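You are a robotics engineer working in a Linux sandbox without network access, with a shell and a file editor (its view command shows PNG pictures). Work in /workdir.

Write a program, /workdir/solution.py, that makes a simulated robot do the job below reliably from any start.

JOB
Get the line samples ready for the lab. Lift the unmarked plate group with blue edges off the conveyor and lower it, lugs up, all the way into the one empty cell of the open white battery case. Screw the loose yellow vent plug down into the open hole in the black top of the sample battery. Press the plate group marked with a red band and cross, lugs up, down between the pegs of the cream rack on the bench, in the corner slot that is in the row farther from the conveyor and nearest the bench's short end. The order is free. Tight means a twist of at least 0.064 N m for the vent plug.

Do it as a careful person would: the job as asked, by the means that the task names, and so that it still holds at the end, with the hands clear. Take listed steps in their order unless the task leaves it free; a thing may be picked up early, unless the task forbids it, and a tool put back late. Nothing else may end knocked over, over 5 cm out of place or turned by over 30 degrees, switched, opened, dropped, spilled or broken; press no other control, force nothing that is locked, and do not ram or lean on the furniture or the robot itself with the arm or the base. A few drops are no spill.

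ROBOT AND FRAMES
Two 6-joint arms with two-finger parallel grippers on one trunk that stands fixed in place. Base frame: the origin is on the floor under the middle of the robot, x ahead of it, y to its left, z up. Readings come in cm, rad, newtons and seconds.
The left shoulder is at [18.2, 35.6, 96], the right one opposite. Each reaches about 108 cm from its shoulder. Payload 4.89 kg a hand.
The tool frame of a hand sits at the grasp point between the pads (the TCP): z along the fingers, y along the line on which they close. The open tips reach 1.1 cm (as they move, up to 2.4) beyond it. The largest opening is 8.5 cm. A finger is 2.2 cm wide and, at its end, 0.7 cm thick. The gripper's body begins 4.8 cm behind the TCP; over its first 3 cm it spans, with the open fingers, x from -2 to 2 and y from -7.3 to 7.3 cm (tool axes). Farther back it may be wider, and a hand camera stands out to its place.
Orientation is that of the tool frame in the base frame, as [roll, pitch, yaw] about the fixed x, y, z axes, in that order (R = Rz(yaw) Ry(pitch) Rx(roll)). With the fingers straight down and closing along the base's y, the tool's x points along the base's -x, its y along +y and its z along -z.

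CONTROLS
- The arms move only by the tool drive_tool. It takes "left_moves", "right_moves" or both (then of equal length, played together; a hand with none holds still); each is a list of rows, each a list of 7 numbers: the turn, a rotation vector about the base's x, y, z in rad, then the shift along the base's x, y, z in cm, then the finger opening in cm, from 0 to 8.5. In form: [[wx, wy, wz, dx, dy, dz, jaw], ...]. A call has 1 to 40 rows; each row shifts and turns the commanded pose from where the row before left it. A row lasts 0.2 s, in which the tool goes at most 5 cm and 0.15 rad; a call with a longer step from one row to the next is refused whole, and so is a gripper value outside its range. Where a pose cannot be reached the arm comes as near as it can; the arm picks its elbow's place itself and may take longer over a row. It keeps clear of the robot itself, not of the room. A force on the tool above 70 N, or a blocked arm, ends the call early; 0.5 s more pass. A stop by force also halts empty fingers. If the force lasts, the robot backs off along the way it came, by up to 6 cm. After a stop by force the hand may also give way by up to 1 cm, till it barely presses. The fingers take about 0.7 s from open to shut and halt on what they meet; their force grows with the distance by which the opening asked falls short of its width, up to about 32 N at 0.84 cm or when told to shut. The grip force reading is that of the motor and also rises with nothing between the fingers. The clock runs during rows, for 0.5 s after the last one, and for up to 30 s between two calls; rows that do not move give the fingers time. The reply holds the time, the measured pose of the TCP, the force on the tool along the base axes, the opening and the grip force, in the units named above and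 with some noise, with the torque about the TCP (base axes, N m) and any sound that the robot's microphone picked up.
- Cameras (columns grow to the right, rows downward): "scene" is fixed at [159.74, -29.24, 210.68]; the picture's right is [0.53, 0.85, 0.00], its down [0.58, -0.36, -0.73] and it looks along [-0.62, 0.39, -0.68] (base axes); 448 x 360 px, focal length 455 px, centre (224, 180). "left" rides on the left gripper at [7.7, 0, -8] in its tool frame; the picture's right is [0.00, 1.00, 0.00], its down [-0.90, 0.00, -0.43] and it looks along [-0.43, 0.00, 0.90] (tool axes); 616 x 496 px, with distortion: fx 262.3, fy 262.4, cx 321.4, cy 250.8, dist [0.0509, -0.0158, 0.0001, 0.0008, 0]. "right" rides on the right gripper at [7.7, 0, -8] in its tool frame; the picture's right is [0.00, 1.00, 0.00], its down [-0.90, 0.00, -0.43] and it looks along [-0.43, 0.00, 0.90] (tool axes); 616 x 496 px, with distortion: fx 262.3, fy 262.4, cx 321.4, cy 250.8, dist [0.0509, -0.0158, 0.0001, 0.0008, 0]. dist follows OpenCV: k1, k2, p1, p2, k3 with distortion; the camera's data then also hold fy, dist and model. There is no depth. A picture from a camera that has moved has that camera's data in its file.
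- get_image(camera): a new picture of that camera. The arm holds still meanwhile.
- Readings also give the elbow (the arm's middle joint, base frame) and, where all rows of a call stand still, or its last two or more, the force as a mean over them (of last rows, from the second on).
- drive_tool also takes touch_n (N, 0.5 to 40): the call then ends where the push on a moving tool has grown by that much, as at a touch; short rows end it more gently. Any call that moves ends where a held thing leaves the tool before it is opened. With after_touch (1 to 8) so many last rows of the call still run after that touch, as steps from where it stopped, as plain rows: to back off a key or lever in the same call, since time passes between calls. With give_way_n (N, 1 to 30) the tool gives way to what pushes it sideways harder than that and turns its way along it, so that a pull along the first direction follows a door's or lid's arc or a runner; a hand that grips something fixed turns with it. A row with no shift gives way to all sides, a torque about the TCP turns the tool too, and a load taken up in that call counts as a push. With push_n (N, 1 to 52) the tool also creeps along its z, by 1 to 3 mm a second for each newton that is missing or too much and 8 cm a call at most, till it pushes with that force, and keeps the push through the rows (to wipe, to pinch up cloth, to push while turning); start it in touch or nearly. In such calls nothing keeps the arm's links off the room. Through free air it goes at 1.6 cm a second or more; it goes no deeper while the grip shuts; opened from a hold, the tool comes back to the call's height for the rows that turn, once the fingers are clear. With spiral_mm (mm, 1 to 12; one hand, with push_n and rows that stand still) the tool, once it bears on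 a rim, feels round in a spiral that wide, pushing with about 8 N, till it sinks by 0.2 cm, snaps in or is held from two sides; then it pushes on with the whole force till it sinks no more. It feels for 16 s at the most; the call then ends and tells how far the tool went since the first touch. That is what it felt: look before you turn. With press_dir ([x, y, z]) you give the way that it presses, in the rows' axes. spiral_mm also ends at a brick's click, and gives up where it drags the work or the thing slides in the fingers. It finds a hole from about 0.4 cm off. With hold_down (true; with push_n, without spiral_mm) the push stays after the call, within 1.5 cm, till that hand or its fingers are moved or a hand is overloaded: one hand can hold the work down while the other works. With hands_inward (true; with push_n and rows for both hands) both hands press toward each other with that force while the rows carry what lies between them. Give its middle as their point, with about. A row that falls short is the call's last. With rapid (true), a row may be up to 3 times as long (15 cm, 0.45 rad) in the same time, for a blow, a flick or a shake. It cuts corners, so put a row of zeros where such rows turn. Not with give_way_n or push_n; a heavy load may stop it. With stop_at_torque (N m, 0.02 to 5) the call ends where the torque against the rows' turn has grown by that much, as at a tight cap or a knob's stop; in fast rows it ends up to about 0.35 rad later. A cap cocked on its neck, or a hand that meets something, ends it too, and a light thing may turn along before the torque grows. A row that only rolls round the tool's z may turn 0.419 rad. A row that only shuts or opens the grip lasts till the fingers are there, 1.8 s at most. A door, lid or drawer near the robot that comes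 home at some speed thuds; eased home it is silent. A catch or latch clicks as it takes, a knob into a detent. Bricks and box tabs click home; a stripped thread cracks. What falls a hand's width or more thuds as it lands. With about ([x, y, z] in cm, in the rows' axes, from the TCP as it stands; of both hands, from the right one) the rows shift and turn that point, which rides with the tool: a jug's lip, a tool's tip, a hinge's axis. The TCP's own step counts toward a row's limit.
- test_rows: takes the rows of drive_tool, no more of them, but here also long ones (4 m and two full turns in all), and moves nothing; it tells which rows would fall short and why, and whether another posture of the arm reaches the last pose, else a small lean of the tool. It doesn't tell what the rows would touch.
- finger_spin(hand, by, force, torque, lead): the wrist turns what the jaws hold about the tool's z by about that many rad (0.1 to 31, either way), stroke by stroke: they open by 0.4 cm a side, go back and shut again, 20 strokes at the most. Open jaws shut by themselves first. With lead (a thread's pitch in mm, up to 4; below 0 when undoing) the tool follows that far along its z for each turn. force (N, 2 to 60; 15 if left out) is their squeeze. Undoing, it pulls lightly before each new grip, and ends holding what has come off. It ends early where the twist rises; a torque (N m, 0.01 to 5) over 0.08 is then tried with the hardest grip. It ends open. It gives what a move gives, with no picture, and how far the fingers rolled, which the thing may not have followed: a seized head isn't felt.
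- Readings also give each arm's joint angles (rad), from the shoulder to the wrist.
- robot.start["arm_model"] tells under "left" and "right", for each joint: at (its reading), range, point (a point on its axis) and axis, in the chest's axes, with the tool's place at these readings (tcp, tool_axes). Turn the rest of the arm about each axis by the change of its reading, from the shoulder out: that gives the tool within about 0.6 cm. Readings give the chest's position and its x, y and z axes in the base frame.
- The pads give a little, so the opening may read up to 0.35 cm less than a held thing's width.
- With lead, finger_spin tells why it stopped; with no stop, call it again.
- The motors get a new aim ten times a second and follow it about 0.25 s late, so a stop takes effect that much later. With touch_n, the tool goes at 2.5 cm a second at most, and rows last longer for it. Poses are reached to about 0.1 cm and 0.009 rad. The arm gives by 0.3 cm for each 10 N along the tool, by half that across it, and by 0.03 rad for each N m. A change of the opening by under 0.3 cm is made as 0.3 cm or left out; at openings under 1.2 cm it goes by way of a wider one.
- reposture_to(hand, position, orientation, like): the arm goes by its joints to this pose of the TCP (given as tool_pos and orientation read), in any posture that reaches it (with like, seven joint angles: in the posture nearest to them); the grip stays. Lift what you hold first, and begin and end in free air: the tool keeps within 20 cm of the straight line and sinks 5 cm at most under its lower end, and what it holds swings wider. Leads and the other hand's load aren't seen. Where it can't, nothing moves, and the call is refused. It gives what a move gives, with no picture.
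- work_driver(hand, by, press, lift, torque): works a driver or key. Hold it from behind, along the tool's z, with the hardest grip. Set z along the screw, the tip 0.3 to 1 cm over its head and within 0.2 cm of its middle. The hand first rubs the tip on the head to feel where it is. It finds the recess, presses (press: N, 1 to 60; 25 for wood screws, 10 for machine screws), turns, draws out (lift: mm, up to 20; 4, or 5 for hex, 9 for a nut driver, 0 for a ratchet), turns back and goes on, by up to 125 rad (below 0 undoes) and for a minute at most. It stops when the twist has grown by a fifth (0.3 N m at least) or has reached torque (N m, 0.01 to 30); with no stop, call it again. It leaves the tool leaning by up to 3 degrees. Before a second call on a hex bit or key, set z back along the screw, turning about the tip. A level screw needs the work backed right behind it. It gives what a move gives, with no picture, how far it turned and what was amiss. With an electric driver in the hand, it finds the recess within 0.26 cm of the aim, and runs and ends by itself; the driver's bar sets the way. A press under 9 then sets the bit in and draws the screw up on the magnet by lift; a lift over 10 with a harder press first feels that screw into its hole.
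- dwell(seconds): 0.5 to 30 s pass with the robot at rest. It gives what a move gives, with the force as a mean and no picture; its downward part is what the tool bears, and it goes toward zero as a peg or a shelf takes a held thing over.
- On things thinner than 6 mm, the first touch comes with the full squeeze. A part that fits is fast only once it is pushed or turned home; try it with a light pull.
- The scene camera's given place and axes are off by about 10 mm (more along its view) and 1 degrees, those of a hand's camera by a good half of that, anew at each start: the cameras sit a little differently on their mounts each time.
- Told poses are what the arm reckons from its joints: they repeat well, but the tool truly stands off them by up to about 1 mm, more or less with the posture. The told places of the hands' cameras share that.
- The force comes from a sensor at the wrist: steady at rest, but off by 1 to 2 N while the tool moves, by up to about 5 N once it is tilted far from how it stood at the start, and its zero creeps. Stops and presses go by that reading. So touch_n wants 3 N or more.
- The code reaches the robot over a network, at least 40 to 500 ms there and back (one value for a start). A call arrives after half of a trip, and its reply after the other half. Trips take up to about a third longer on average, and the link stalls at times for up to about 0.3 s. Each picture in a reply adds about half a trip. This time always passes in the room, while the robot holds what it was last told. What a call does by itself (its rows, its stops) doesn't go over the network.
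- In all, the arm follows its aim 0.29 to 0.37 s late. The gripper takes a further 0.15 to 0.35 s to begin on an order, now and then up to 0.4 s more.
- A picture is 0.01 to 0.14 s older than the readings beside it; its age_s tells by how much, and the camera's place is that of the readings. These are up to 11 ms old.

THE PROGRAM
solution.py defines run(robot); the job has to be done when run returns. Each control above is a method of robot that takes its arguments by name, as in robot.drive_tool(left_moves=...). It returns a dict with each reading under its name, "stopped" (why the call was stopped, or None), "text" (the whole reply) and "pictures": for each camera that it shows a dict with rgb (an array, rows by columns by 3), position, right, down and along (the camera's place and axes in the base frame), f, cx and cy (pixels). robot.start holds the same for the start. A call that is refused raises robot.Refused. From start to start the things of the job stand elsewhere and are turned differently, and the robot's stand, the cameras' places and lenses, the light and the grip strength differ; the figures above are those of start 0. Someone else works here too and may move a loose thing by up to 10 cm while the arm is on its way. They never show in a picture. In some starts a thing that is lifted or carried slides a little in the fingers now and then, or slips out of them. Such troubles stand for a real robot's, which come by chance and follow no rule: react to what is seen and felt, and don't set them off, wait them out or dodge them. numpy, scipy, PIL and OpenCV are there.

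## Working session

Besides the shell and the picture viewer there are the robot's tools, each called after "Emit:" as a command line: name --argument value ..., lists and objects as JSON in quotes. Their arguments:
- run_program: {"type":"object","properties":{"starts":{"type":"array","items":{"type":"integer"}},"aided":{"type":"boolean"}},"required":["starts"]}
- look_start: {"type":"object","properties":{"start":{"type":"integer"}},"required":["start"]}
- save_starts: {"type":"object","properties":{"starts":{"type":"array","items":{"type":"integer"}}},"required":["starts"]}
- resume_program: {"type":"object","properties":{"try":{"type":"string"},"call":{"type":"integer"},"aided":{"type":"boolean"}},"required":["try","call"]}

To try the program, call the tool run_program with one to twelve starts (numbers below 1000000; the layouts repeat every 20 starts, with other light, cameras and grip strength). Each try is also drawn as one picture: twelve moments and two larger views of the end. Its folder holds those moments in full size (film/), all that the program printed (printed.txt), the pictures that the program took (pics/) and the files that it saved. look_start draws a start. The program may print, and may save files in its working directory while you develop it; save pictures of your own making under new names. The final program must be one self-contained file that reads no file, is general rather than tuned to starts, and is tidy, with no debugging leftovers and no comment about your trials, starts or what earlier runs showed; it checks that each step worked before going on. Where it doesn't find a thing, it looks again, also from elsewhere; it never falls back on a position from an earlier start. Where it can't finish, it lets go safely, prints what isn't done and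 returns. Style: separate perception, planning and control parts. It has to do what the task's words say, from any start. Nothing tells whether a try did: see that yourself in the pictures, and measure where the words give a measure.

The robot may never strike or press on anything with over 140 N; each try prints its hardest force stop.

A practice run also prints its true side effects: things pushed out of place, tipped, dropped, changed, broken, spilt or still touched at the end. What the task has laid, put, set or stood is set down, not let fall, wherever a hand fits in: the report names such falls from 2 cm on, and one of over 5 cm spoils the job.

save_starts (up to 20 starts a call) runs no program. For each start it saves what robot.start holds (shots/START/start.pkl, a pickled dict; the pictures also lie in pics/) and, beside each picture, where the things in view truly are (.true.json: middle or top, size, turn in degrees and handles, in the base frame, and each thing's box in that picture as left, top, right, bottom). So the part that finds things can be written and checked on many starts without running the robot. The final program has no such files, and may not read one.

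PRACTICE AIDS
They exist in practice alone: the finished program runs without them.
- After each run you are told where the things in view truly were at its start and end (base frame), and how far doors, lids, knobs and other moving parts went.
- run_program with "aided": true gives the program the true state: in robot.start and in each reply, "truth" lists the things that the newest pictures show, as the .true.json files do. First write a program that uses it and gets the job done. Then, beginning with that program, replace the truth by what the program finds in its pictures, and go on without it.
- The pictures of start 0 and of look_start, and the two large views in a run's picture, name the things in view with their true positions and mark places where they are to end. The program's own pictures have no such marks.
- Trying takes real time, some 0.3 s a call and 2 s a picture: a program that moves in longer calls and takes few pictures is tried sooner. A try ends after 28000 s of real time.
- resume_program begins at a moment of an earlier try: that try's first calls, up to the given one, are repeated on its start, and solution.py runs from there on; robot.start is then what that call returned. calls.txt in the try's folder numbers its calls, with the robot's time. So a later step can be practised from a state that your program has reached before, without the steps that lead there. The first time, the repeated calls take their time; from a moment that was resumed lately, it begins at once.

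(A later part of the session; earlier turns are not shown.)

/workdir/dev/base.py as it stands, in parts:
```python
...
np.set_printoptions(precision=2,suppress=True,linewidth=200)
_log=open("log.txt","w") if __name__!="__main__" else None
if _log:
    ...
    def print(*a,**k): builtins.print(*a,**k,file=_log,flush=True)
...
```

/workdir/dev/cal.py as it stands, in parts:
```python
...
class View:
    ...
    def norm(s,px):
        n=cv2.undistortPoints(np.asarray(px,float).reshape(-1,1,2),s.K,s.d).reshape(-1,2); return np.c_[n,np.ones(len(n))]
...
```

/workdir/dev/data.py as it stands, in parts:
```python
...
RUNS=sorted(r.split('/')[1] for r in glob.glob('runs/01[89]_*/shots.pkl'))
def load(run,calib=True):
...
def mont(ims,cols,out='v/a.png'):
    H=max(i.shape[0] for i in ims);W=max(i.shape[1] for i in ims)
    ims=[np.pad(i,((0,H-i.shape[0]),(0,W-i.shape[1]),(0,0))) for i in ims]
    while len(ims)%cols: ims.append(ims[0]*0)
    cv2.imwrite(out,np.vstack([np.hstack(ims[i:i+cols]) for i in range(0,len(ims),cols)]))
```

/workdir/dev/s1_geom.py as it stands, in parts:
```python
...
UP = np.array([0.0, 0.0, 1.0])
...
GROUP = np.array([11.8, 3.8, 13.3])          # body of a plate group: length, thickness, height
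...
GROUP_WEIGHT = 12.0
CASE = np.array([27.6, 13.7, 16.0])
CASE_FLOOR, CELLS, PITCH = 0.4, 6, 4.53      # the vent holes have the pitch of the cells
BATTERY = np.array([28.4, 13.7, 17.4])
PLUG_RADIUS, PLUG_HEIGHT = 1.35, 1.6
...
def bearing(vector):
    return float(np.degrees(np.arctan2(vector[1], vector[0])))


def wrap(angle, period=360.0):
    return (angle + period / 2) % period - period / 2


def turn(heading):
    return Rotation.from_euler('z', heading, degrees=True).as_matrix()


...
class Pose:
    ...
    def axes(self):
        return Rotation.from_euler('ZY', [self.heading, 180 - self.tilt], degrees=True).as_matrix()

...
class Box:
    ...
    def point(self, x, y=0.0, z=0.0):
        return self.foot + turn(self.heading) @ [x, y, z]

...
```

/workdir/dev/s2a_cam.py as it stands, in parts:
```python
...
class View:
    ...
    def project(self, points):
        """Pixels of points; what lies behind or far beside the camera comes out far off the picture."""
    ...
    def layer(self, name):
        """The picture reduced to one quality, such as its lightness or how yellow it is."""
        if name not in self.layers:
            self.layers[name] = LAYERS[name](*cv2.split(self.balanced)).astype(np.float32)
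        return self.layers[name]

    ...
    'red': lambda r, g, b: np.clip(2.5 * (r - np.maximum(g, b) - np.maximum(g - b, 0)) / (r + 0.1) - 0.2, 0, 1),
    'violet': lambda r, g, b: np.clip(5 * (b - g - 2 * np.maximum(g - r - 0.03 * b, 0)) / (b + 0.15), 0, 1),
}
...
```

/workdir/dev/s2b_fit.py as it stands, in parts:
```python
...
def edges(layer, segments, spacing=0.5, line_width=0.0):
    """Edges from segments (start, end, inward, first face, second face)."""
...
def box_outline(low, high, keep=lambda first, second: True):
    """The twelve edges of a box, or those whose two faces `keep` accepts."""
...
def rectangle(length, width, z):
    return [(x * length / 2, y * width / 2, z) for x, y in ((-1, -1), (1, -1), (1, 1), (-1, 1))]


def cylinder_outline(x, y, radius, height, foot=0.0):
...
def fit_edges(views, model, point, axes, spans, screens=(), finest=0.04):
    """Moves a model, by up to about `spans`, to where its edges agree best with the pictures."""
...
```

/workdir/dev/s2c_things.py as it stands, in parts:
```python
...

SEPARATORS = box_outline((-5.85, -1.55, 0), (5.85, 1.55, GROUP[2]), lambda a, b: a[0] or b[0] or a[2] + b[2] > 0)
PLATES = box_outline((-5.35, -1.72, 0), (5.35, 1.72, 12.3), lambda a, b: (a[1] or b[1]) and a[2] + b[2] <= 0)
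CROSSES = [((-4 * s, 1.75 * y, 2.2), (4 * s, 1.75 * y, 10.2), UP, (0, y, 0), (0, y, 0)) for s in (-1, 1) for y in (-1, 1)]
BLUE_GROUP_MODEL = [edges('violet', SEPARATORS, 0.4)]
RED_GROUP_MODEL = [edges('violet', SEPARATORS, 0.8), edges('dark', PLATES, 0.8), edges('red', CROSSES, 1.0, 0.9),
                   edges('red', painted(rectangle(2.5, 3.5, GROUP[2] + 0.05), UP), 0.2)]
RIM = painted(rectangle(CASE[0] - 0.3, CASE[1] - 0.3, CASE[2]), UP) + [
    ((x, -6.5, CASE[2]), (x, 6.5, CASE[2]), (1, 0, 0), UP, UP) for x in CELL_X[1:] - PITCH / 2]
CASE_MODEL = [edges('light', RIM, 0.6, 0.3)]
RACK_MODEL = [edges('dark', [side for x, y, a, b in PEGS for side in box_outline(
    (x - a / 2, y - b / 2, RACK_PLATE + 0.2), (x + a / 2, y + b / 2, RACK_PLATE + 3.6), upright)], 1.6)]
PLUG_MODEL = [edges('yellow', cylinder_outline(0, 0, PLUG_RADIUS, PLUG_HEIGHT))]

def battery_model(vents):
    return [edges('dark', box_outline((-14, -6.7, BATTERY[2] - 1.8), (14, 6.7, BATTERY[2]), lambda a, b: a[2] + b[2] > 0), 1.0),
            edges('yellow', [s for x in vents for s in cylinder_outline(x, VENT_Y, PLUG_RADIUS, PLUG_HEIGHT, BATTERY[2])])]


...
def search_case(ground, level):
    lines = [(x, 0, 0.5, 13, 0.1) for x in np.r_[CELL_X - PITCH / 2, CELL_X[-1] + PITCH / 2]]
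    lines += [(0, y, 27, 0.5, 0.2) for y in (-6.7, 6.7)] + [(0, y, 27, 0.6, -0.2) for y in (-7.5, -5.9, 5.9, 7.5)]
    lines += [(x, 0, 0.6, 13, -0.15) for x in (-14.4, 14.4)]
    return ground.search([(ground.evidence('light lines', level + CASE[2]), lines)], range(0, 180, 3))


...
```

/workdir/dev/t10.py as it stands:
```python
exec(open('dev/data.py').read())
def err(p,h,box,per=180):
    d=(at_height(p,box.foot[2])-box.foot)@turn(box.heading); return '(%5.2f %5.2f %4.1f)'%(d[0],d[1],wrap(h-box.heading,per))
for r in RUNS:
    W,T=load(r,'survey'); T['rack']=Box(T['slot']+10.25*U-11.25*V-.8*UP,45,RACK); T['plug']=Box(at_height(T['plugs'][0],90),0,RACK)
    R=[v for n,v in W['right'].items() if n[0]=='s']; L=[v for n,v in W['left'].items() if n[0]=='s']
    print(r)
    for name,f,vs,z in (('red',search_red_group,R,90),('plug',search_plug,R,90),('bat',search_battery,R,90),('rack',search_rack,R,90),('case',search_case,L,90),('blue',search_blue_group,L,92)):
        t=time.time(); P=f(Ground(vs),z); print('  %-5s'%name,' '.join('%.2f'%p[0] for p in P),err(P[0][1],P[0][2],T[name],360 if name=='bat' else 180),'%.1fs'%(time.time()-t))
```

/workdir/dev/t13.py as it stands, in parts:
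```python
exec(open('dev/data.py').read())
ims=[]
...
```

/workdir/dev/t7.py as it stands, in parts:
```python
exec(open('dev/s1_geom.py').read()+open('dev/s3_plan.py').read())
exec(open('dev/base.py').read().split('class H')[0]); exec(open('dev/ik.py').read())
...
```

View /workdir/v/a.png

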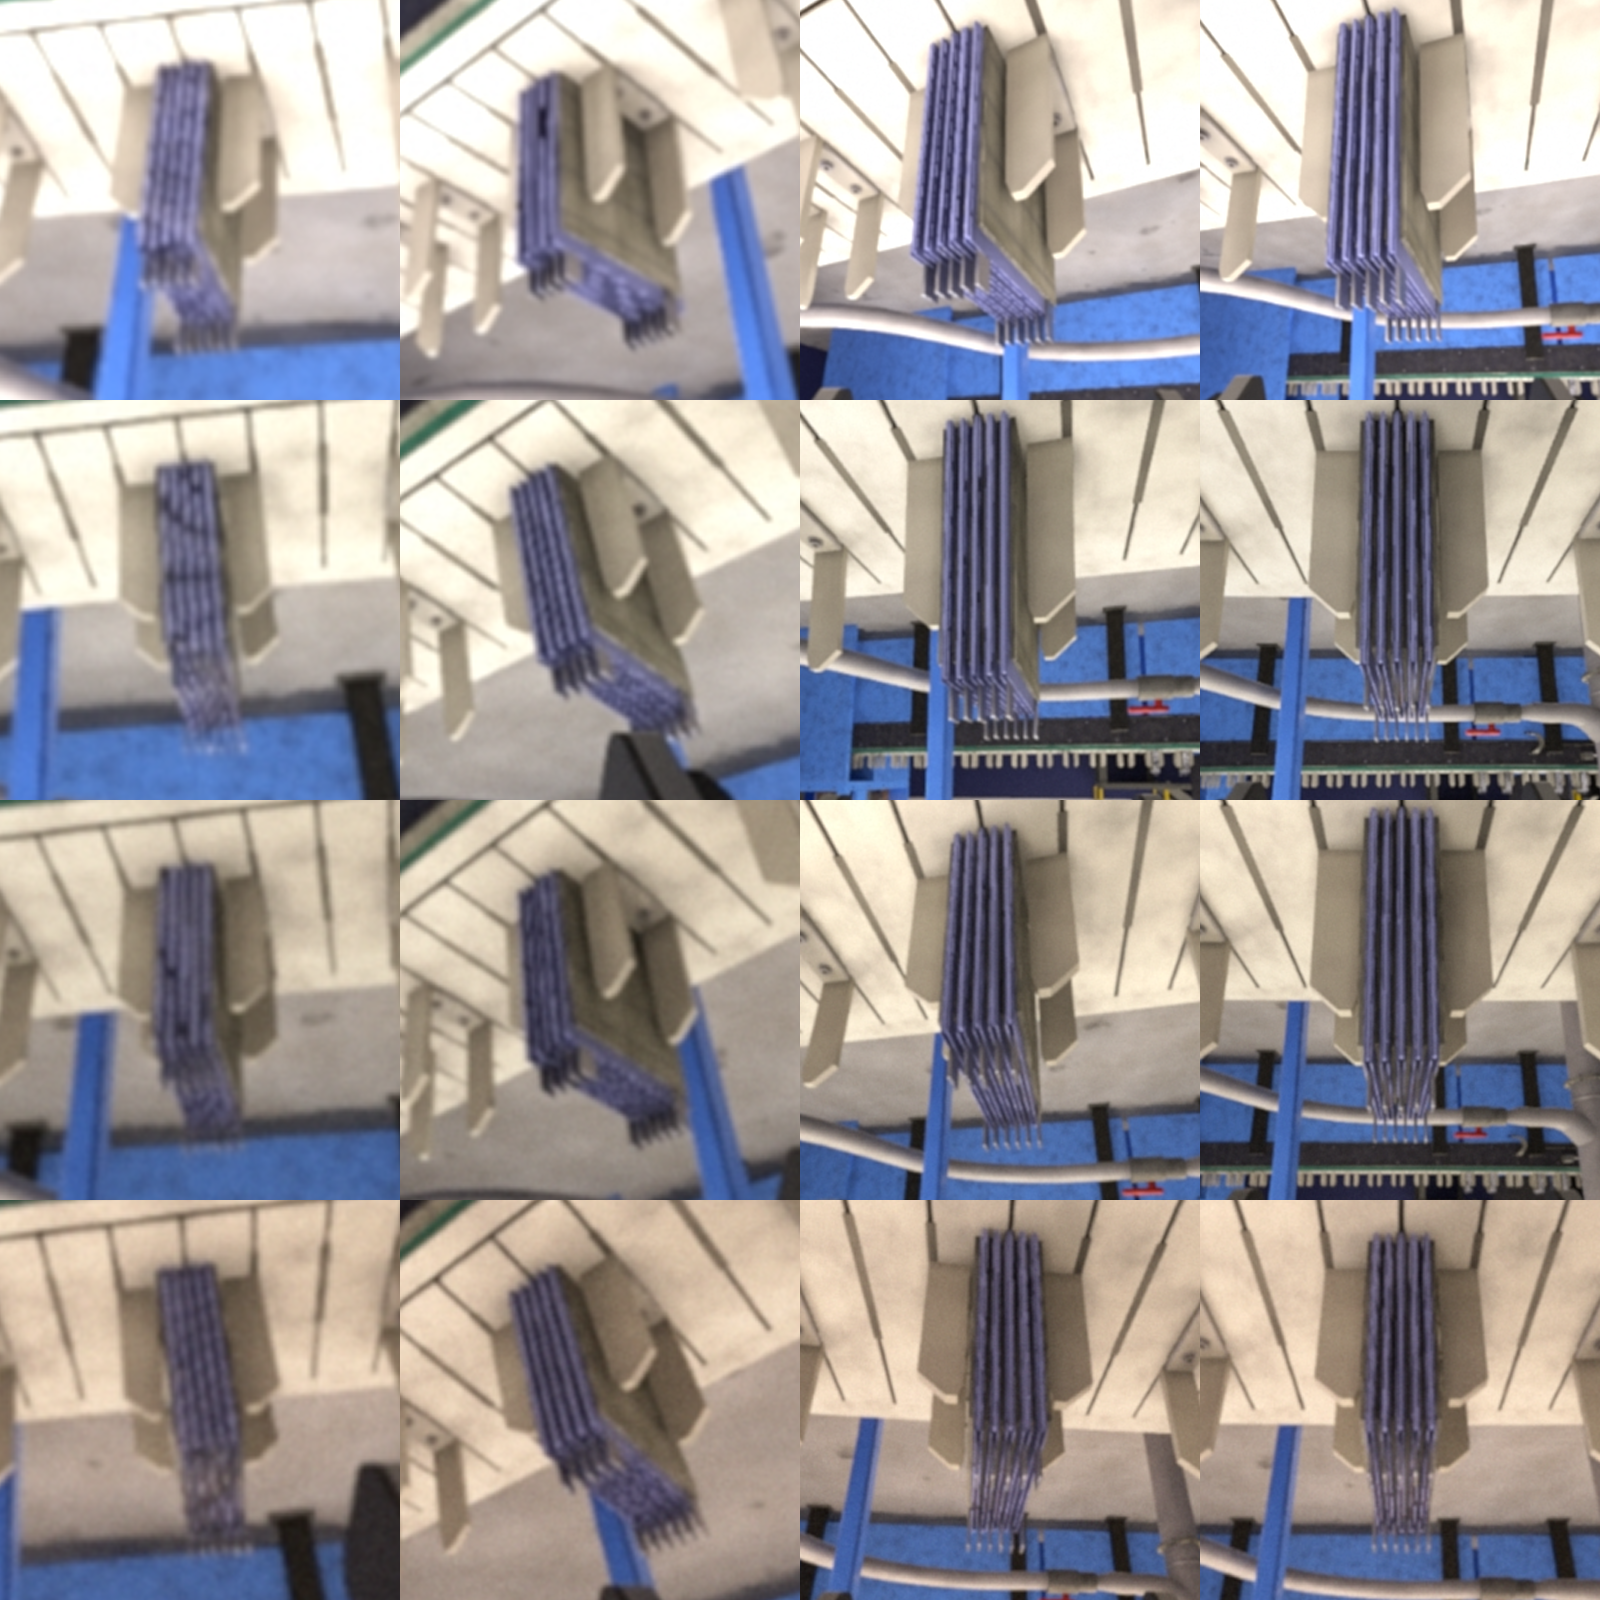

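```bash
cd /workdir; python - <<'E'
import re
p='dev/s2a_cam.py'; s=open(p).read()
s=s.replace("np.clip(5 * (b - g - 2 * np.maximum(g - r - 0.03 * b, 0)) / (b + 0.15), 0, 1)","np.clip((0.95 * b - np.maximum(r, g) - 3 * np.maximum(g - r - 0.03 * b, 0)) / 0.18, 0, 1)")
open(p,'w').write(s)
p='dev/s1_geom.py'; s=open(p).read()
s=s.replace("CASE = np.array([27.6, 13.7, 16.0])","CASE = np.array([27.7, 12.9, 16.0])").replace("0.4, 6, 4.53 ","0.4, 6, 4.54 ")
open(p,'w').write(s)
p='dev/s2c_things.py'; s=open(p).read()
s=s.replace("box_outline((-5.85, -1.55, 0), (5.85, 1.55, GROUP[2])","box_outline((-5.9, -1.55, 0.3), (5.9, 1.55, GROUP[2])")
s=s.replace("(-5.35, -1.72, 0), (5.35, 1.72, 12.3)","(-5.35, -1.9, 0), (5.35, 1.9, 12.3)")
s=s.replace("((-4 * s, 1.75 * y, 2.2), (4 * s, 1.75 * y, 10.2)","((-4 * s, 1.85 * y, 1.95), (4 * s, 1.85 * y, 10.05)")
s=s.replace("rectangle(2.5, 3.5, GROUP[2] + 0.05)","rectangle(2.5, 3.5, GROUP[2])")
s=s.replace("((x, -6.5, CASE[2]), (x, 6.5, CASE[2])","((x, -6, CASE[2]), (x, 6, CASE[2])").replace("RIM, 0.6, 0.3)","RIM, 0.6, 0.9)")
s=s.replace("cylinder_outline(0, 0, PLUG_RADIUS, PLUG_HEIGHT))","cylinder_outline(0, 0, PLUG_RADIUS, PLUG_HEIGHT - 0.15))")
s=s.replace("(-14, -6.7, BATTERY[2] - 1.8), (14, 6.7, BATTERY[2])","(-14.1, -6.8, BATTERY[2] - 1.8), (14.1, 6.8, BATTERY[2] - 0.1)")
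s=s.replace("(x, 0, 0.5, 13, 0.1)","(x, 0, 0.5, 12.5, 0.1)").replace("for y in (-6.7, 6.7)] + [(0, y, 27, 0.6, -0.2) for y in (-7.5, -5.9, 5.9, 7.5)]","for y in (-6.3, 6.3)] + [(0, y, 27, 0.6, -0.2) for y in (-7.1, -5.5, 5.5, 7.1)]")
open(p,'w').write(s)
E
python dev/t10.py; python dev/t11.py blue case red; cat dev/e10.py
```

```text
018_start7
  red   1.15 0.48 0.36 ( 0.11 -0.11  5.0) 1.5s
  plug  0.61 0.49 0.38 (33.25 -38.00  0.0) 0.3s
  bat   0.67 0.47 0.46 (-1.35 -0.37 -2.0) 3.9s
  rack  0.34 0.27 0.25 (-0.21  0.15  0.0) 4.9s
  case  0.42 0.38 0.34 (-0.07 -0.00  0.0) 1.9s
  blue  0.49 0.36 0.31 0.30 (-1.48 -0.07 -5.0) 1.2s
018_start8
  red   1.07 0.43 0.27 (-0.07  0.07  5.0) 1.1s
  plug  0.86 0.28 0.22 (-0.15  0.15  0.0) 0.3s
  bat   1.69 1.39 1.35 (-0.30  0.01 -2.0) 3.8s
  rack  0.39 0.32 0.28 (-0.03  0.18  0.0) 4.8s
  case  0.61 0.51 0.48 ( 0.07  0.00  0.0) 1.8s
  blue  0.33 0.30 0.28 0.28 (-0.95 -0.04  5.0) 1.2s
019_start0
  red   1.25 0.42 0.29 (-0.04 -0.39  5.0) 1.0s
  plug  0.71 0.16 0.15 (-0.15 -0.35  0.0) 0.3s
  bat   1.17 1.08 0.90 ( 0.70  0.57  0.0) 3.7s
  rack  0.32 0.26 0.23 ( 0.07 -0.06  0.0) 4.8s
  case  0.58 0.49 0.47 (-0.21  0.07  0.0) 1.9s
  blue  0.31 0.29 0.27 0.22 (-0.85 -0.14  5.0) 1.1s
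019_start13
  red   1.19 0.40 0.25 (-0.00 -0.21  5.0) 1.1s
  plug  0.54 0.19 0.18 (-0.15 -0.10  0.0) 0.3s
  bat   1.36 1.12 1.04 ( 0.25  0.47  3.0) 3.8s
  rack  0.42 0.34 0.30 ( 0.14  0.01  0.0) 5.3s
  case  0.53 0.45 0.40 (-0.18 -0.11  0.0) 1.9s
  blue  0.37 0.32 0.32 0.29 (-0.85 -0.14  5.0) 1.3s
019_start15
  red   1.25 0.36 0.33 ( 0.04 -0.04  5.0) 1.1s
  plug  0.84 0.28 0.23 (-0.15  0.00  0.0) 0.3s
  bat   1.56 1.29 1.19 (-0.01 -0.11 -2.0) 3.9s
  rack  0.37 0.28 0.26 ( 0.14  0.01  0.0) 5.2s
  case  0.61 0.54 0.52 (-0.07  0.14  0.0) 2.0s
  blue  0.38 0.30 0.30 0.23 (-0.42 -0.07  5.0) 1.2s
019_start2
  red   1.24 0.48 0.31 ( 0.11 -0.04  5.0) 1.4s
  plug  0.81 0.48 0.47 ( 0.10  0.00  0.0) 0.4s
  bat   1.23 1.05 1.02 (-0.54 -0.21  0.0) 4.0s
  rack  0.42 0.34 0.31 (-0.03 -0.17  0.0) 5.0s
  case  0.56 0.47 0.46 (-0.25 -0.11  0.0) 1.9s
  blue  0.43 0.33 0.32 0.25 (-1.13 -0.07  5.0) 1.2s
019_start3
  red   1.08 0.45 0.28 ( 0.07 -0.28  5.0) 1.1s
  plug  0.83 0.24 0.19 (-0.15  0.15  0.0) 0.3s
  bat   1.59 1.29 1.20 (-0.23 -0.11 -1.0) 3.6s
  rack  0.41 0.33 0.31 ( 0.32  0.18  0.0) 5.0s
  case  0.60 0.52 0.49 (-0.04 -0.11  0.0) 2.1s
  blue  0.32 0.27 0.26 0.24 (-1.31 -0.04  5.0) 1.2s
019_start9
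  red   1.22 0.36 0.29 (-0.00 -0.07  5.0) 1.1s
  plug  0.58 0.26 0.25 (-0.25  0.00  0.0) 0.3s
  bat   1.43 1.13 1.04 ( 0.76  0.06  0.0) 3.9s
  rack  0.41 0.33 0.28 ( 0.14  0.15  0.0) 5.5s
  case  0.58 0.48 0.43 ( 0.07  0.14  0.0) 2.0s
  blue  0.41 0.33 0.29 0.23 (-0.78 -0.07  5.0) 1.5s
('red', 'right')
 7 S( 0.03 -0.03  0.00  0.2) 0.76/614  one( 0.03  0.00  0.00  0.1) 0.66/154  all( 0.03 -0.03  0.07  0.1) 0.72/928  wrong 0.10 0.7s
 8 S(-0.14  0.09  0.00  0.1) 0.74/514  one(-0.07  0.05  0.00  0.4) 0.65/154  all(-0.14  0.02  0.13  0.1) 0.71/836  wrong 0.12 0.5s
 0 S( 0.03 -0.10  0.00  0.4) 0.74/695  one( 0.03 -0.03  0.00  0.1) 0.66/154  all( 0.07 -0.03 -0.13 -0.0) 0.72/1012 wrong 0.12 0.5s
13 S( 0.03 -0.03  0.00  0.2) 0.75/669  one( 0.04  0.01  0.00  0.1) 0.71/154  all( 0.03  0.01 -0.07  0.1) 0.74/983  wrong 0.12 0.5s
15 S(-0.00  0.05  0.00  0.1) 0.77/615  one( 0.03  0.01  0.00  0.4) 0.67/154  all(-0.00  0.02  0.03  0.3) 0.73/931  wrong 0.13 0.5s
 2 S( 0.07 -0.04  0.00  0.2) 0.74/634  one( 0.15 -0.08  0.00  0.4) 0.64/154  all( 0.07 -0.04  0.07  0.5) 0.69/946  wrong 0.16 0.6s
 3 S( 0.04  0.05  0.00  0.2) 0.75/537  one( 0.05  0.09  0.00 -0.3) 0.66/154  all( 0.04  0.11 -0.07  0.2) 0.71/847  wrong 0.14 0.5s
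 9 S( 0.01  0.12  0.00  0.2) 0.75/600  one( 0.04  0.08  0.00  0.1) 0.66/154  all( 0.01  0.12 -0.03  0.5) 0.72/916  wrong 0.13 0.5s
('case', 'left')
 7 S(-0.13 -0.11  0.00 -0.0) 0.79/828  one(-0.17 -0.11  0.00  0.1) 0.75/204  all(-0.13 -0.18 -0.13 -0.0) 0.79/1270 wrong 0.74 0.5s
 8 S( 0.06 -0.06  0.00 -0.0) 0.89/927  one( 0.02 -0.06  0.00 -0.0) 0.91/199  all( 0.06 -0.06  0.00 -0.0) 0.89/1359 wrong 0.84 0.5s
 0 S(-0.17 -0.04  0.00 -0.0) 0.86/1000 one(-0.17 -0.04  0.00 -0.0) 0.89/206  all(-0.17 -0.04  0.00 -0.0) 0.87/1438 wrong 0.82 0.5s
13 S(-0.05 -0.04  0.00 -0.0) 0.85/932  one(-0.05  0.00  0.00 -0.0) 0.88/199  all(-0.05 -0.00  0.03 -0.0) 0.85/1363 wrong 0.82 0.4s
15 S(-0.05 -0.04  0.00 -0.0) 0.88/823  one(-0.05 -0.04  0.00 -0.0) 0.90/198  all(-0.02 -0.04 -0.03 -0.0) 0.89/1253 wrong 0.82 0.4s
 2 S(-0.32  0.00  0.00 -0.2) 0.86/857  one(-0.24 -0.04  0.00 -0.0) 0.88/193  all(-0.28  0.00 -0.03 -0.2) 0.86/1281 wrong 0.83 0.4s
 3 S(-0.02  0.05  0.00 -0.0) 0.87/963  one( 0.02  0.02  0.00 -0.0) 0.87/205  all(-0.02  0.05  0.10 -0.0) 0.88/1399 wrong 0.80 0.4s
 9 S( 0.06  0.02  0.00 -0.2) 0.86/776  one( 0.10 -0.06  0.00 -0.0) 0.88/198  all( 0.06 -0.05 -0.03 -0.0) 0.87/1204 wrong 0.82 0.4s
('blue', 'left')
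 7 S( 0.30 -0.33  0.00 -0.7) 0.58/214  one( 0.04 -0.37  0.00 -1.6) 0.57/107  all( 0.17 -0.39  0.00 -1.2) 0.56/428  wrong 0.40 0.2s
 8 S( 0.19 -0.03  0.00 -0.7) 0.69/233  one( 0.11  0.05  0.00  0.6) 0.75/136  all( 0.05  0.04  0.20  0.4) 0.74/505  wrong 0.30 0.2s
 0 S( 0.18 -0.22  0.00 -1.1) 0.69/181  one(-0.12  0.08  0.00  1.0) 0.68/136  all(-0.18 -0.05  0.30 -0.3) 0.65/426  wrong 0.40 0.2s
13 S( 0.26 -0.18  0.00 -0.8) 0.70/201  one( 0.04  0.01  0.00  0.1) 0.77/136  all( 0.03  0.02  0.23  0.1) 0.68/444  wrong 0.37 0.2s
15 S( 0.33 -0.14  0.00 -0.2) 0.62/207  one(-0.04  0.08  0.00  0.9) 0.71/136  all( 0.00 -0.01  0.30  0.1) 0.67/449  wrong 0.51 0.2s
 2 S(-0.04 -0.10  0.00 -0.7) 0.60/213  one(-0.15 -0.10  0.00 -0.1) 0.73/136  all(-0.01 -0.10  0.03 -0.1) 0.64/455  wrong 0.40 0.2s
 3 S( 0.11 -0.10  0.00 -1.1) 0.64/233  one( 0.15 -0.03  0.00 -0.5) 0.73/136  all( 0.01 -0.03  0.33 -0.6) 0.75/476  wrong 0.47 0.2s
 9 S( 0.41 -0.29  0.00 -1.3) 0.57/214  one( 0.90 -0.51  0.00 -0.4) 0.53/107  all( 0.21 -0.22  0.17 -1.7) 0.54/428  wrong 0.38 0.2s
('case', 'right')
 7 S(-0.42 -0.13  0.00 -0.0) 0.80/366  one(-0.31 -0.02  0.00 -0.0) 0.76/201  all(-0.02 -0.06 -0.33 -0.0) 0.83/565  wrong 0.63 0.2s
 8 S(-0.19 -0.15  0.00 -0.2) 0.83/375  one(-0.08 -0.03  0.00 -0.0) 0.86/201  all(-0.03 -0.05 -0.17 -0.0) 0.87/575  wrong 0.59 0.2s
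 0 S(-0.51 -0.32  0.00 -0.0) 0.76/311  one(-0.23 -0.07  0.00  0.1) 0.70/201  all( 0.06 -0.12 -0.40 -0.0) 0.82/509  wrong 0.56 0.2s
13 S(-0.30 -0.17  0.00  0.1) 0.83/395  one(-0.19 -0.03  0.00  0.1) 0.76/203  all(-0.04 -0.07 -0.27  0.1) 0.86/599  wrong 0.58 0.2s
15 S(-0.12  0.00  0.00 -0.0) 0.84/471  one(-0.10  0.08  0.00 -0.0) 0.86/201  all( 0.02  0.07 -0.20 -0.0) 0.88/673  wrong 0.44 0.3s
 2 S(-0.30 -0.20  0.00 -0.0) 0.82/324  one(-0.12 -0.03  0.00 -0.0) 0.84/199  all( 0.10 -0.10 -0.27 -0.0) 0.84/523  wrong 0.63 0.2s
 3 S(-0.08  0.00  0.00  0.1) 0.86/354  one(-0.03  0.16  0.00  0.1) 0.83/200  all( 0.09  0.14 -0.20  0.1) 0.88/553  wrong 0.61 0.2s
 9 S(-0.30 -0.06  0.00 -0.0) 0.81/379  one(-0.16  0.00  0.00 -0.0) 0.82/199  all( 0.03  0.01 -0.27 -0.0) 0.87/578  wrong 0.60 0.2s
def plug_pose(c,heading,tilt):
    P=Pose(np.array(c,float),heading,tilt); return P.drawn_back(2.39).shifted((1.1*sind(tilt)+.15)*UP)
def run(robot):
    rd=dict(robot.start); r=Arm(robot,'right',rd); l=Arm(robot,'left',rd); tr=robot.start['truth']
    l.follow([Pose(np.array([40,50,130.]),0,0)])
    r.follow([Pose(np.array([50,-15,128.]),0,0)]); tr=robot.get_image(camera='right')['truth']+tr
    b=find(tr,'dry sample battery')[0]; bat=Box(at_height(b['centre'],90),b['yaw']+90,np.array([28.4,13.7,19.2]))
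    hole=bat.point(-11.33,2.27,17.4); log('hole',hole)
    plug=at_height(min(find(tr,'vent plug'),key=lambda t:t['centre'][2])['centre'],90)
    red=Box(at_height(find(tr,'red-crossed plate group')[0]['centre'],90),45,np.array([11.8,3.8,15.1])); case=Box(red.foot+[26.2,16.3,0],45,CASE)
    def pl(c):
        t=robot.get_image(camera='right')['truth']; t=min(find(t,'vent plug'),key=lambda x:np.linalg.norm(np.array(x['centre'])[:2]-c[:2])); log('   PLUG',t['centre'],t['yaw'],t['tilt'],t['foot_top_z'],{k:v for k,v in t.items() if k not in('name','centre','size','yaw','tilt','foot_top_z')})
    top=[Box(bat.point(-11.33+4.53*k,2.27,17.4),0,np.array([2.7,2.7,1.6]),1.35) for k in range(1,6)]+[Box(bat.foot,bat.heading,BATTERY)]
    rad=bearing(hole-ARM_BASE); res=[]
    for t in range(0,45,5):
        ok=[]
        for hd in np.arange(rad-60,rad+61,5):
            P=plug_pose(hole+.1*UP,hd,t); s,c=assess('right',[P,P.shifted(2*UP)],hand_spheres(3.6),top)
            ok.append(s>.5 and c>.1)
        best=(0,0); run_=0
        for i,o in enumerate(ok):
            run_=run_+1 if o else 0; best=max(best,(run_,i))
        pick=max((assess('right',[plug_pose(plug,y,t).shifted(dz*UP) for dz in range(0,22,2)],hand_spheres(4.5),[bat,red,case])[1],y) for y in range(-60,130,10))
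        log(t,best,pick,''.join('x' if o else '.' for o in ok))
        if best[0]>=11 and pick[0]>1: break
    hi=rad-60+5*best[1]; lo=hi-5*(best[0]-1); mid=(hi+lo)/2; hi=min(hi,mid+35); lo=max(lo,mid-35)
    P=plug_pose(plug,pick[1],t); r.jaw=4.5
    r.follow([P.shifted(28*UP)]); r.follow([P.shifted(3*UP)]); r.follow([P],step=1,touch_n=6); r.grip(0); r.follow([P.shifted(2*UP)]); pl(plug); r.follow([P.shifted(24*UP)])
    P=plug_pose(hole,hi,t)
    r.follow([P.drawn_back(4).shifted(2*UP)]); r.follow([P.shifted(2*UP)]); pl(hole); r.follow([P.shifted(-.2*UP)],step=.15,touch_n=4); pl(hole)
    r.follow([r.aim.shifted(-.1*UP)])
    P=r.aim
    for k in range(12):
        st=r.follow([P.turned_about(hole,-a).shifted(-a/360*.35*UP) for a in np.arange(5,hi-lo+1,5)],stop_at_torque=.1); pl(hole)
        r.call('dwell',seconds=.5)
        if st: break
        r.grip(3.6); Q=r.aim; P=Q.turned_about(hole,hi-lo); r.follow([Q.turned_about(hole,a) for a in np.linspace(0,hi-lo,9)[1:]]); r.grip(2.2)
    for tq in (.1,.1,.15,.2,.3,.5):
        r.grip(3.6); r.call('dwell',seconds=.5); Q=r.aim; a=hi-Q.heading; P=Q.turned_about(hole,a); r.follow([Q.turned_about(hole,b) for b in np.linspace(0,a,9)[1:]]); r.grip(2.2 if tq<.2 else 0); r.call('dwell',seconds=.5)
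        r.follow([P.turned_about(hole,-a) for a in np.arange(1,30,1.)],stop_at_torque=tq); r.call('dwell',seconds=.5); pl(hole)
```

```bash
cd /workdir; cat > dev/t14.py <<'E'
exec(open('dev/data.py').read())
D=[load(r) for r in RUNS]
def err(f,box,per=180):
    d=(f.point-box.foot)@turn(box.heading); return np.r_[d,wrap(bearing(f.axes[:,0])-box.heading,per),f.score]
def ev(label,model,name,hand,sets,spans=(1.2,1.2,0,0,0,5)):
    print(label)
    for pre in sets:
        E=[]
        for W,T in D:
            rng=np.random.default_rng(0); B=T[name]; p=B.foot+np.r_[rng.uniform(-.7,.7,2),0]; a=turn(B.heading+rng.uniform(-3,3))
            E.append(err(fit_edges([v for n,v in W[hand].items() if n.startswith(pre)],model,p,a,spans),B))
        E=np.array(E); print('   %-26s'%(pre,),'mean',E.mean(0),'sd',E.std(0),'max',np.abs(E).max(0)[:4])
if __name__=='__main__':
    sets=[('s',),('blue0',),('blue1',),('blue',),('blue','s5')]
    ev('now',BLUE_GROUP_MODEL,'blue','left',sets)
    def sheet(x,y,z): 
        return [((sx*x,sy*y,.5),(sx*x,sy*y,z),(sx,0,0),(0,sy,0),(0,sy,0)) for sx in(-1,1) for sy in(-1,1)]+[((-x,sy*y,z),(x,sy*y,z),UP,(0,sy,0),(0,sy,0)) for sy in(-1,1)]
    ev('sheet',[edges('violet',SEPARATORS+sheet(5.35,1.9,12.3),.4)],'blue','left',sets)
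    for pitch in (.6,.64,.68):
        seams=[((sx*5.85,k*pitch,1),(sx*5.85,k*pitch,12.8),(0,1,0),(sx,0,0),(sx,0,0)) for sx in(-1,1) for k in range(-2,3)]
        ev('seams %.2f'%pitch,[edges('violet',SEPARATORS+sheet(5.35,1.9,12.3),.4),edges('violet',seams,1,pitch/2)],'blue','left',sets[1:4])
    top=lambda a,b:a[2]+b[2]>0
    walls=[s for x in np.arange(-3,4)*4.56 for s in box_outline((x-.14,-6.1,0),(x+.14,6.1,16),lambda a,b:top(a,b) and not(a[1] or b[1]))]
    walls+=[s for y in(-6.3,6.3) for s in box_outline((-13.5,y-.14,0),(13.5,y+.14,16),lambda a,b:top(a,b) and not(a[0] or b[0]))]
    for lab,m in (('line',CASE_MODEL),('step',[edges('light',walls,.5)]),('both',CASE_MODEL+[edges('light',walls,.5)])):
        ev(lab+' left',m,'case','left',[('s',),('case',)]); ev(lab+' right',m,'case','right',[('s',),('case',),('red1',)])
E
python dev/t14.py
```

```text
now
   ('s',)                     mean [ 0.23 -0.18  0.   -0.84  0.64] sd [0.14 0.09 0.   0.29 0.05] max [0.44 0.34 0.   1.19]
   ('blue0',)                 mean [ 0.26 -0.19  0.   -1.05  0.63] sd [0.23 0.2  0.   0.68 0.07] max [0.68 0.46 0.   2.44]
   ('blue1',)                 mean [ 0.08 -0.08  0.   -0.1   0.68] sd [0.21 0.19 0.   1.07 0.08] max [0.54 0.43 0.   1.82]
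   ('blue',)                  mean [ 0.1  -0.16  0.   -1.02  0.65] sd [0.12 0.18 0.   1.15 0.08] max [0.32 0.42 0.   2.75]
   ('blue', 's5')             mean [ 0.11 -0.16  0.   -0.92  0.62] sd [0.11 0.16 0.   1.06 0.06] max [0.32 0.39 0.   2.75]
sheet
   ('s',)                     mean [ 0.25 -0.26  0.   -1.37  0.54] sd [0.15 0.13 0.   0.71 0.08] max [0.51 0.46 0.   2.75]
   ('blue0',)                 mean [ 0.41 -0.23  0.    0.16  0.62] sd [0.36 0.26 0.   1.95 0.09] max [0.97 0.59 0.   3.81]
   ('blue1',)                 mean [ 0.08 -0.08  0.   -0.1   0.68] sd [0.21 0.19 0.   1.07 0.08] max [0.54 0.43 0.   1.82]
   ('blue',)                  mean [ 0.11 -0.17  0.   -1.05  0.63] sd [0.14 0.19 0.   1.16 0.11] max [0.39 0.45 0.   2.75]
   ('blue', 's5')             mean [ 0.14 -0.2   0.   -1.17  0.56] sd [0.16 0.2  0.   1.09 0.09] max [0.47 0.49 0.   3.22]
seams 0.60
   ('blue0',)                 mean [-0.   -0.32  0.   -1.41  0.56] sd [0.55 0.33 0.   4.19 0.09] max [ 0.9   0.93  0.   10.1 ]
   ('blue1',)                 mean [-0.28 -0.09  0.   -0.72  0.63] sd [0.24 0.16 0.   1.59 0.07] max [0.53 0.38 0.   3.54]
   ('blue',)                  mean [ 0.05 -0.17  0.   -1.29  0.58] sd [0.1  0.18 0.   1.39 0.07] max [0.24 0.45 0.   3.54]
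seams 0.64
   ('blue0',)                 mean [ 0.15 -0.41  0.   -1.84  0.64] sd [0.46 0.39 0.   4.8  0.12] max [ 0.97  1.12  0.   10.57]
   ('blue1',)                 mean [-0.07 -0.08  0.   -0.35  0.72] sd [0.2  0.18 0.   1.37 0.06] max [0.43 0.38 0.   3.07]
   ('blue',)                  mean [ 0.05 -0.17  0.   -1.15  0.66] sd [0.11 0.18 0.   1.31 0.08] max [0.28 0.45 0.   3.07]
seams 0.68
   ('blue0',)                 mean [ 0.14 -0.31  0.   -1.89  0.69] sd [0.25 0.28 0.   2.55 0.1 ] max [0.67 0.77 0.   8.07]
   ('blue1',)                 mean [ 0.04 -0.08  0.   -0.33  0.76] sd [0.14 0.19 0.   1.39 0.05] max [0.28 0.38 0.   2.91]
   ('blue',)                  mean [ 0.09 -0.16  0.   -1.05  0.71] sd [0.11 0.19 0.   1.21 0.08] max [0.32 0.45 0.   2.91]
line left
   ('s',)                     mean [-0.08 -0.02  0.   -0.08  0.86] sd [0.12 0.04 0.   0.05 0.03] max [0.3 0.1 0.  0.1]
   ('case',)                  mean [-0.07 -0.03  0.   -0.    0.86] sd [0.1  0.04 0.   0.08 0.04] max [0.26 0.1  0.   0.1 ]
line right
   ('s',)                     mean [-0.27 -0.12  0.   -0.    0.82] sd [0.13 0.1  0.   0.11 0.03] max [0.47 0.31 0.   0.25]
   ('case',)                  mean [-0.15  0.01  0.    0.08  0.8 ] sd [0.08 0.07 0.   0.05 0.05] max [0.3  0.16 0.   0.21]
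   ('red1',)                  mean [-0.44 -0.03  0.   -0.2   0.83] sd [0.2  0.1  0.   0.27 0.02] max [0.86 0.16 0.   0.72]
step left
   ('s',)                     mean [-0.04 -0.05  0.   -0.    0.74] sd [0.11 0.06 0.   0.08 0.08] max [0.26 0.18 0.   0.1 ]
   ('case',)                  mean [-0.05 -0.03  0.   -0.04  0.75] sd [0.09 0.04 0.   0.08 0.07] max [0.23 0.1  0.   0.1 ]
step right
   ('s',)                     mean [-0.04 -0.02  0.    0.08  0.83] sd [0.07 0.09 0.   0.05 0.04] max [0.19 0.18 0.   0.21]
   ('case',)                  mean [-0.03 -0.    0.   -0.    0.73] sd [0.05 0.09 0.   0.13 0.09] max [0.11 0.16 0.   0.25]
   ('red1',)                  mean [-0.15 -0.04  0.   -0.25  0.84] sd [0.09 0.09 0.   0.21 0.04] max [0.3  0.18 0.   0.72]
both left
   ('s',)                     mean [-0.05 -0.04  0.   -0.    0.79] sd [0.11 0.05 0.   0.08 0.06] max [0.26 0.14 0.   0.1 ]
   ('case',)                  mean [-0.05 -0.03  0.   -0.02  0.8 ] sd [0.09 0.04 0.   0.08 0.06] max [0.23 0.1  0.   0.1 ]
both right
   ('s',)                     mean [-0.1  -0.06  0.    0.04  0.77] sd [0.07 0.1  0.   0.05 0.04] max [0.24 0.24 0.   0.1 ]
   ('case',)                  mean [-0.07 -0.    0.    0.04  0.74] sd [0.06 0.08 0.   0.09 0.06] max [0.15 0.16 0.   0.21]
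   ('red1',)                  mean [-0.22 -0.04  0.   -0.22  0.77] sd [0.09 0.09 0.   0.22 0.05] max [0.34 0.18 0.   0.72]
```

```bash
cd /workdir; cat > dev/t15.py <<'E'
exec(open('dev/data.py').read())
def overlay(v,model,point,axes,c,size,layer=None,out=500):
    c=v.project(c); k=out/size; M=np.array([[k,0,out/2-c[0]*k],[0,k,out/2-c[1]*k]])
    src=v.rgb[:,:,::-1] if layer is None else cv2.cvtColor((v.layer(layer).clip(0,1)*255).astype(np.uint8),cv2.COLOR_GRAY2BGR)
    im=cv2.warpAffine(np.ascontiguousarray(src),M,(out,out),flags=cv2.INTER_CUBIC)
    for part,col in zip(model,[(0,255,0),(0,0,255),(255,255,0),(0,255,255)]):
        w=point+part.points@axes.T; t=v.place-w; f=np.einsum('nkj,nj->nk',part.faces@axes.T,t)/np.linalg.norm(t,axis=1)[:,None]
        flat=(part.faces[:,0]==part.faces[:,1]).all(1); sh=np.where(flat,f[:,0]>.25,f[:,0]*f[:,1]<0)
        for p in v.project(w[sh]): cv2.circle(im,tuple(np.round((M@[*p,1])*4).astype(int)),4,col,-1,shift=2)
    return im
if __name__=='__main__':
  ims=[]
  for r in ('018_start7','019_start9','019_start0'):
    W,T=load(r); B=T['blue']; v=W['left']['blue0']; s=262/np.linalg.norm(B.point(0,0,7)-v.place)*27
    for l in (None,'violet'): ims.append(overlay(v,BLUE_GROUP_MODEL,B.foot,turn(45),B.point(-2,0,7.5),s,l,560))
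  mont(ims[::2]+ims[1::2],3)
E
python dev/t15.py
```

```text
(no output)
```

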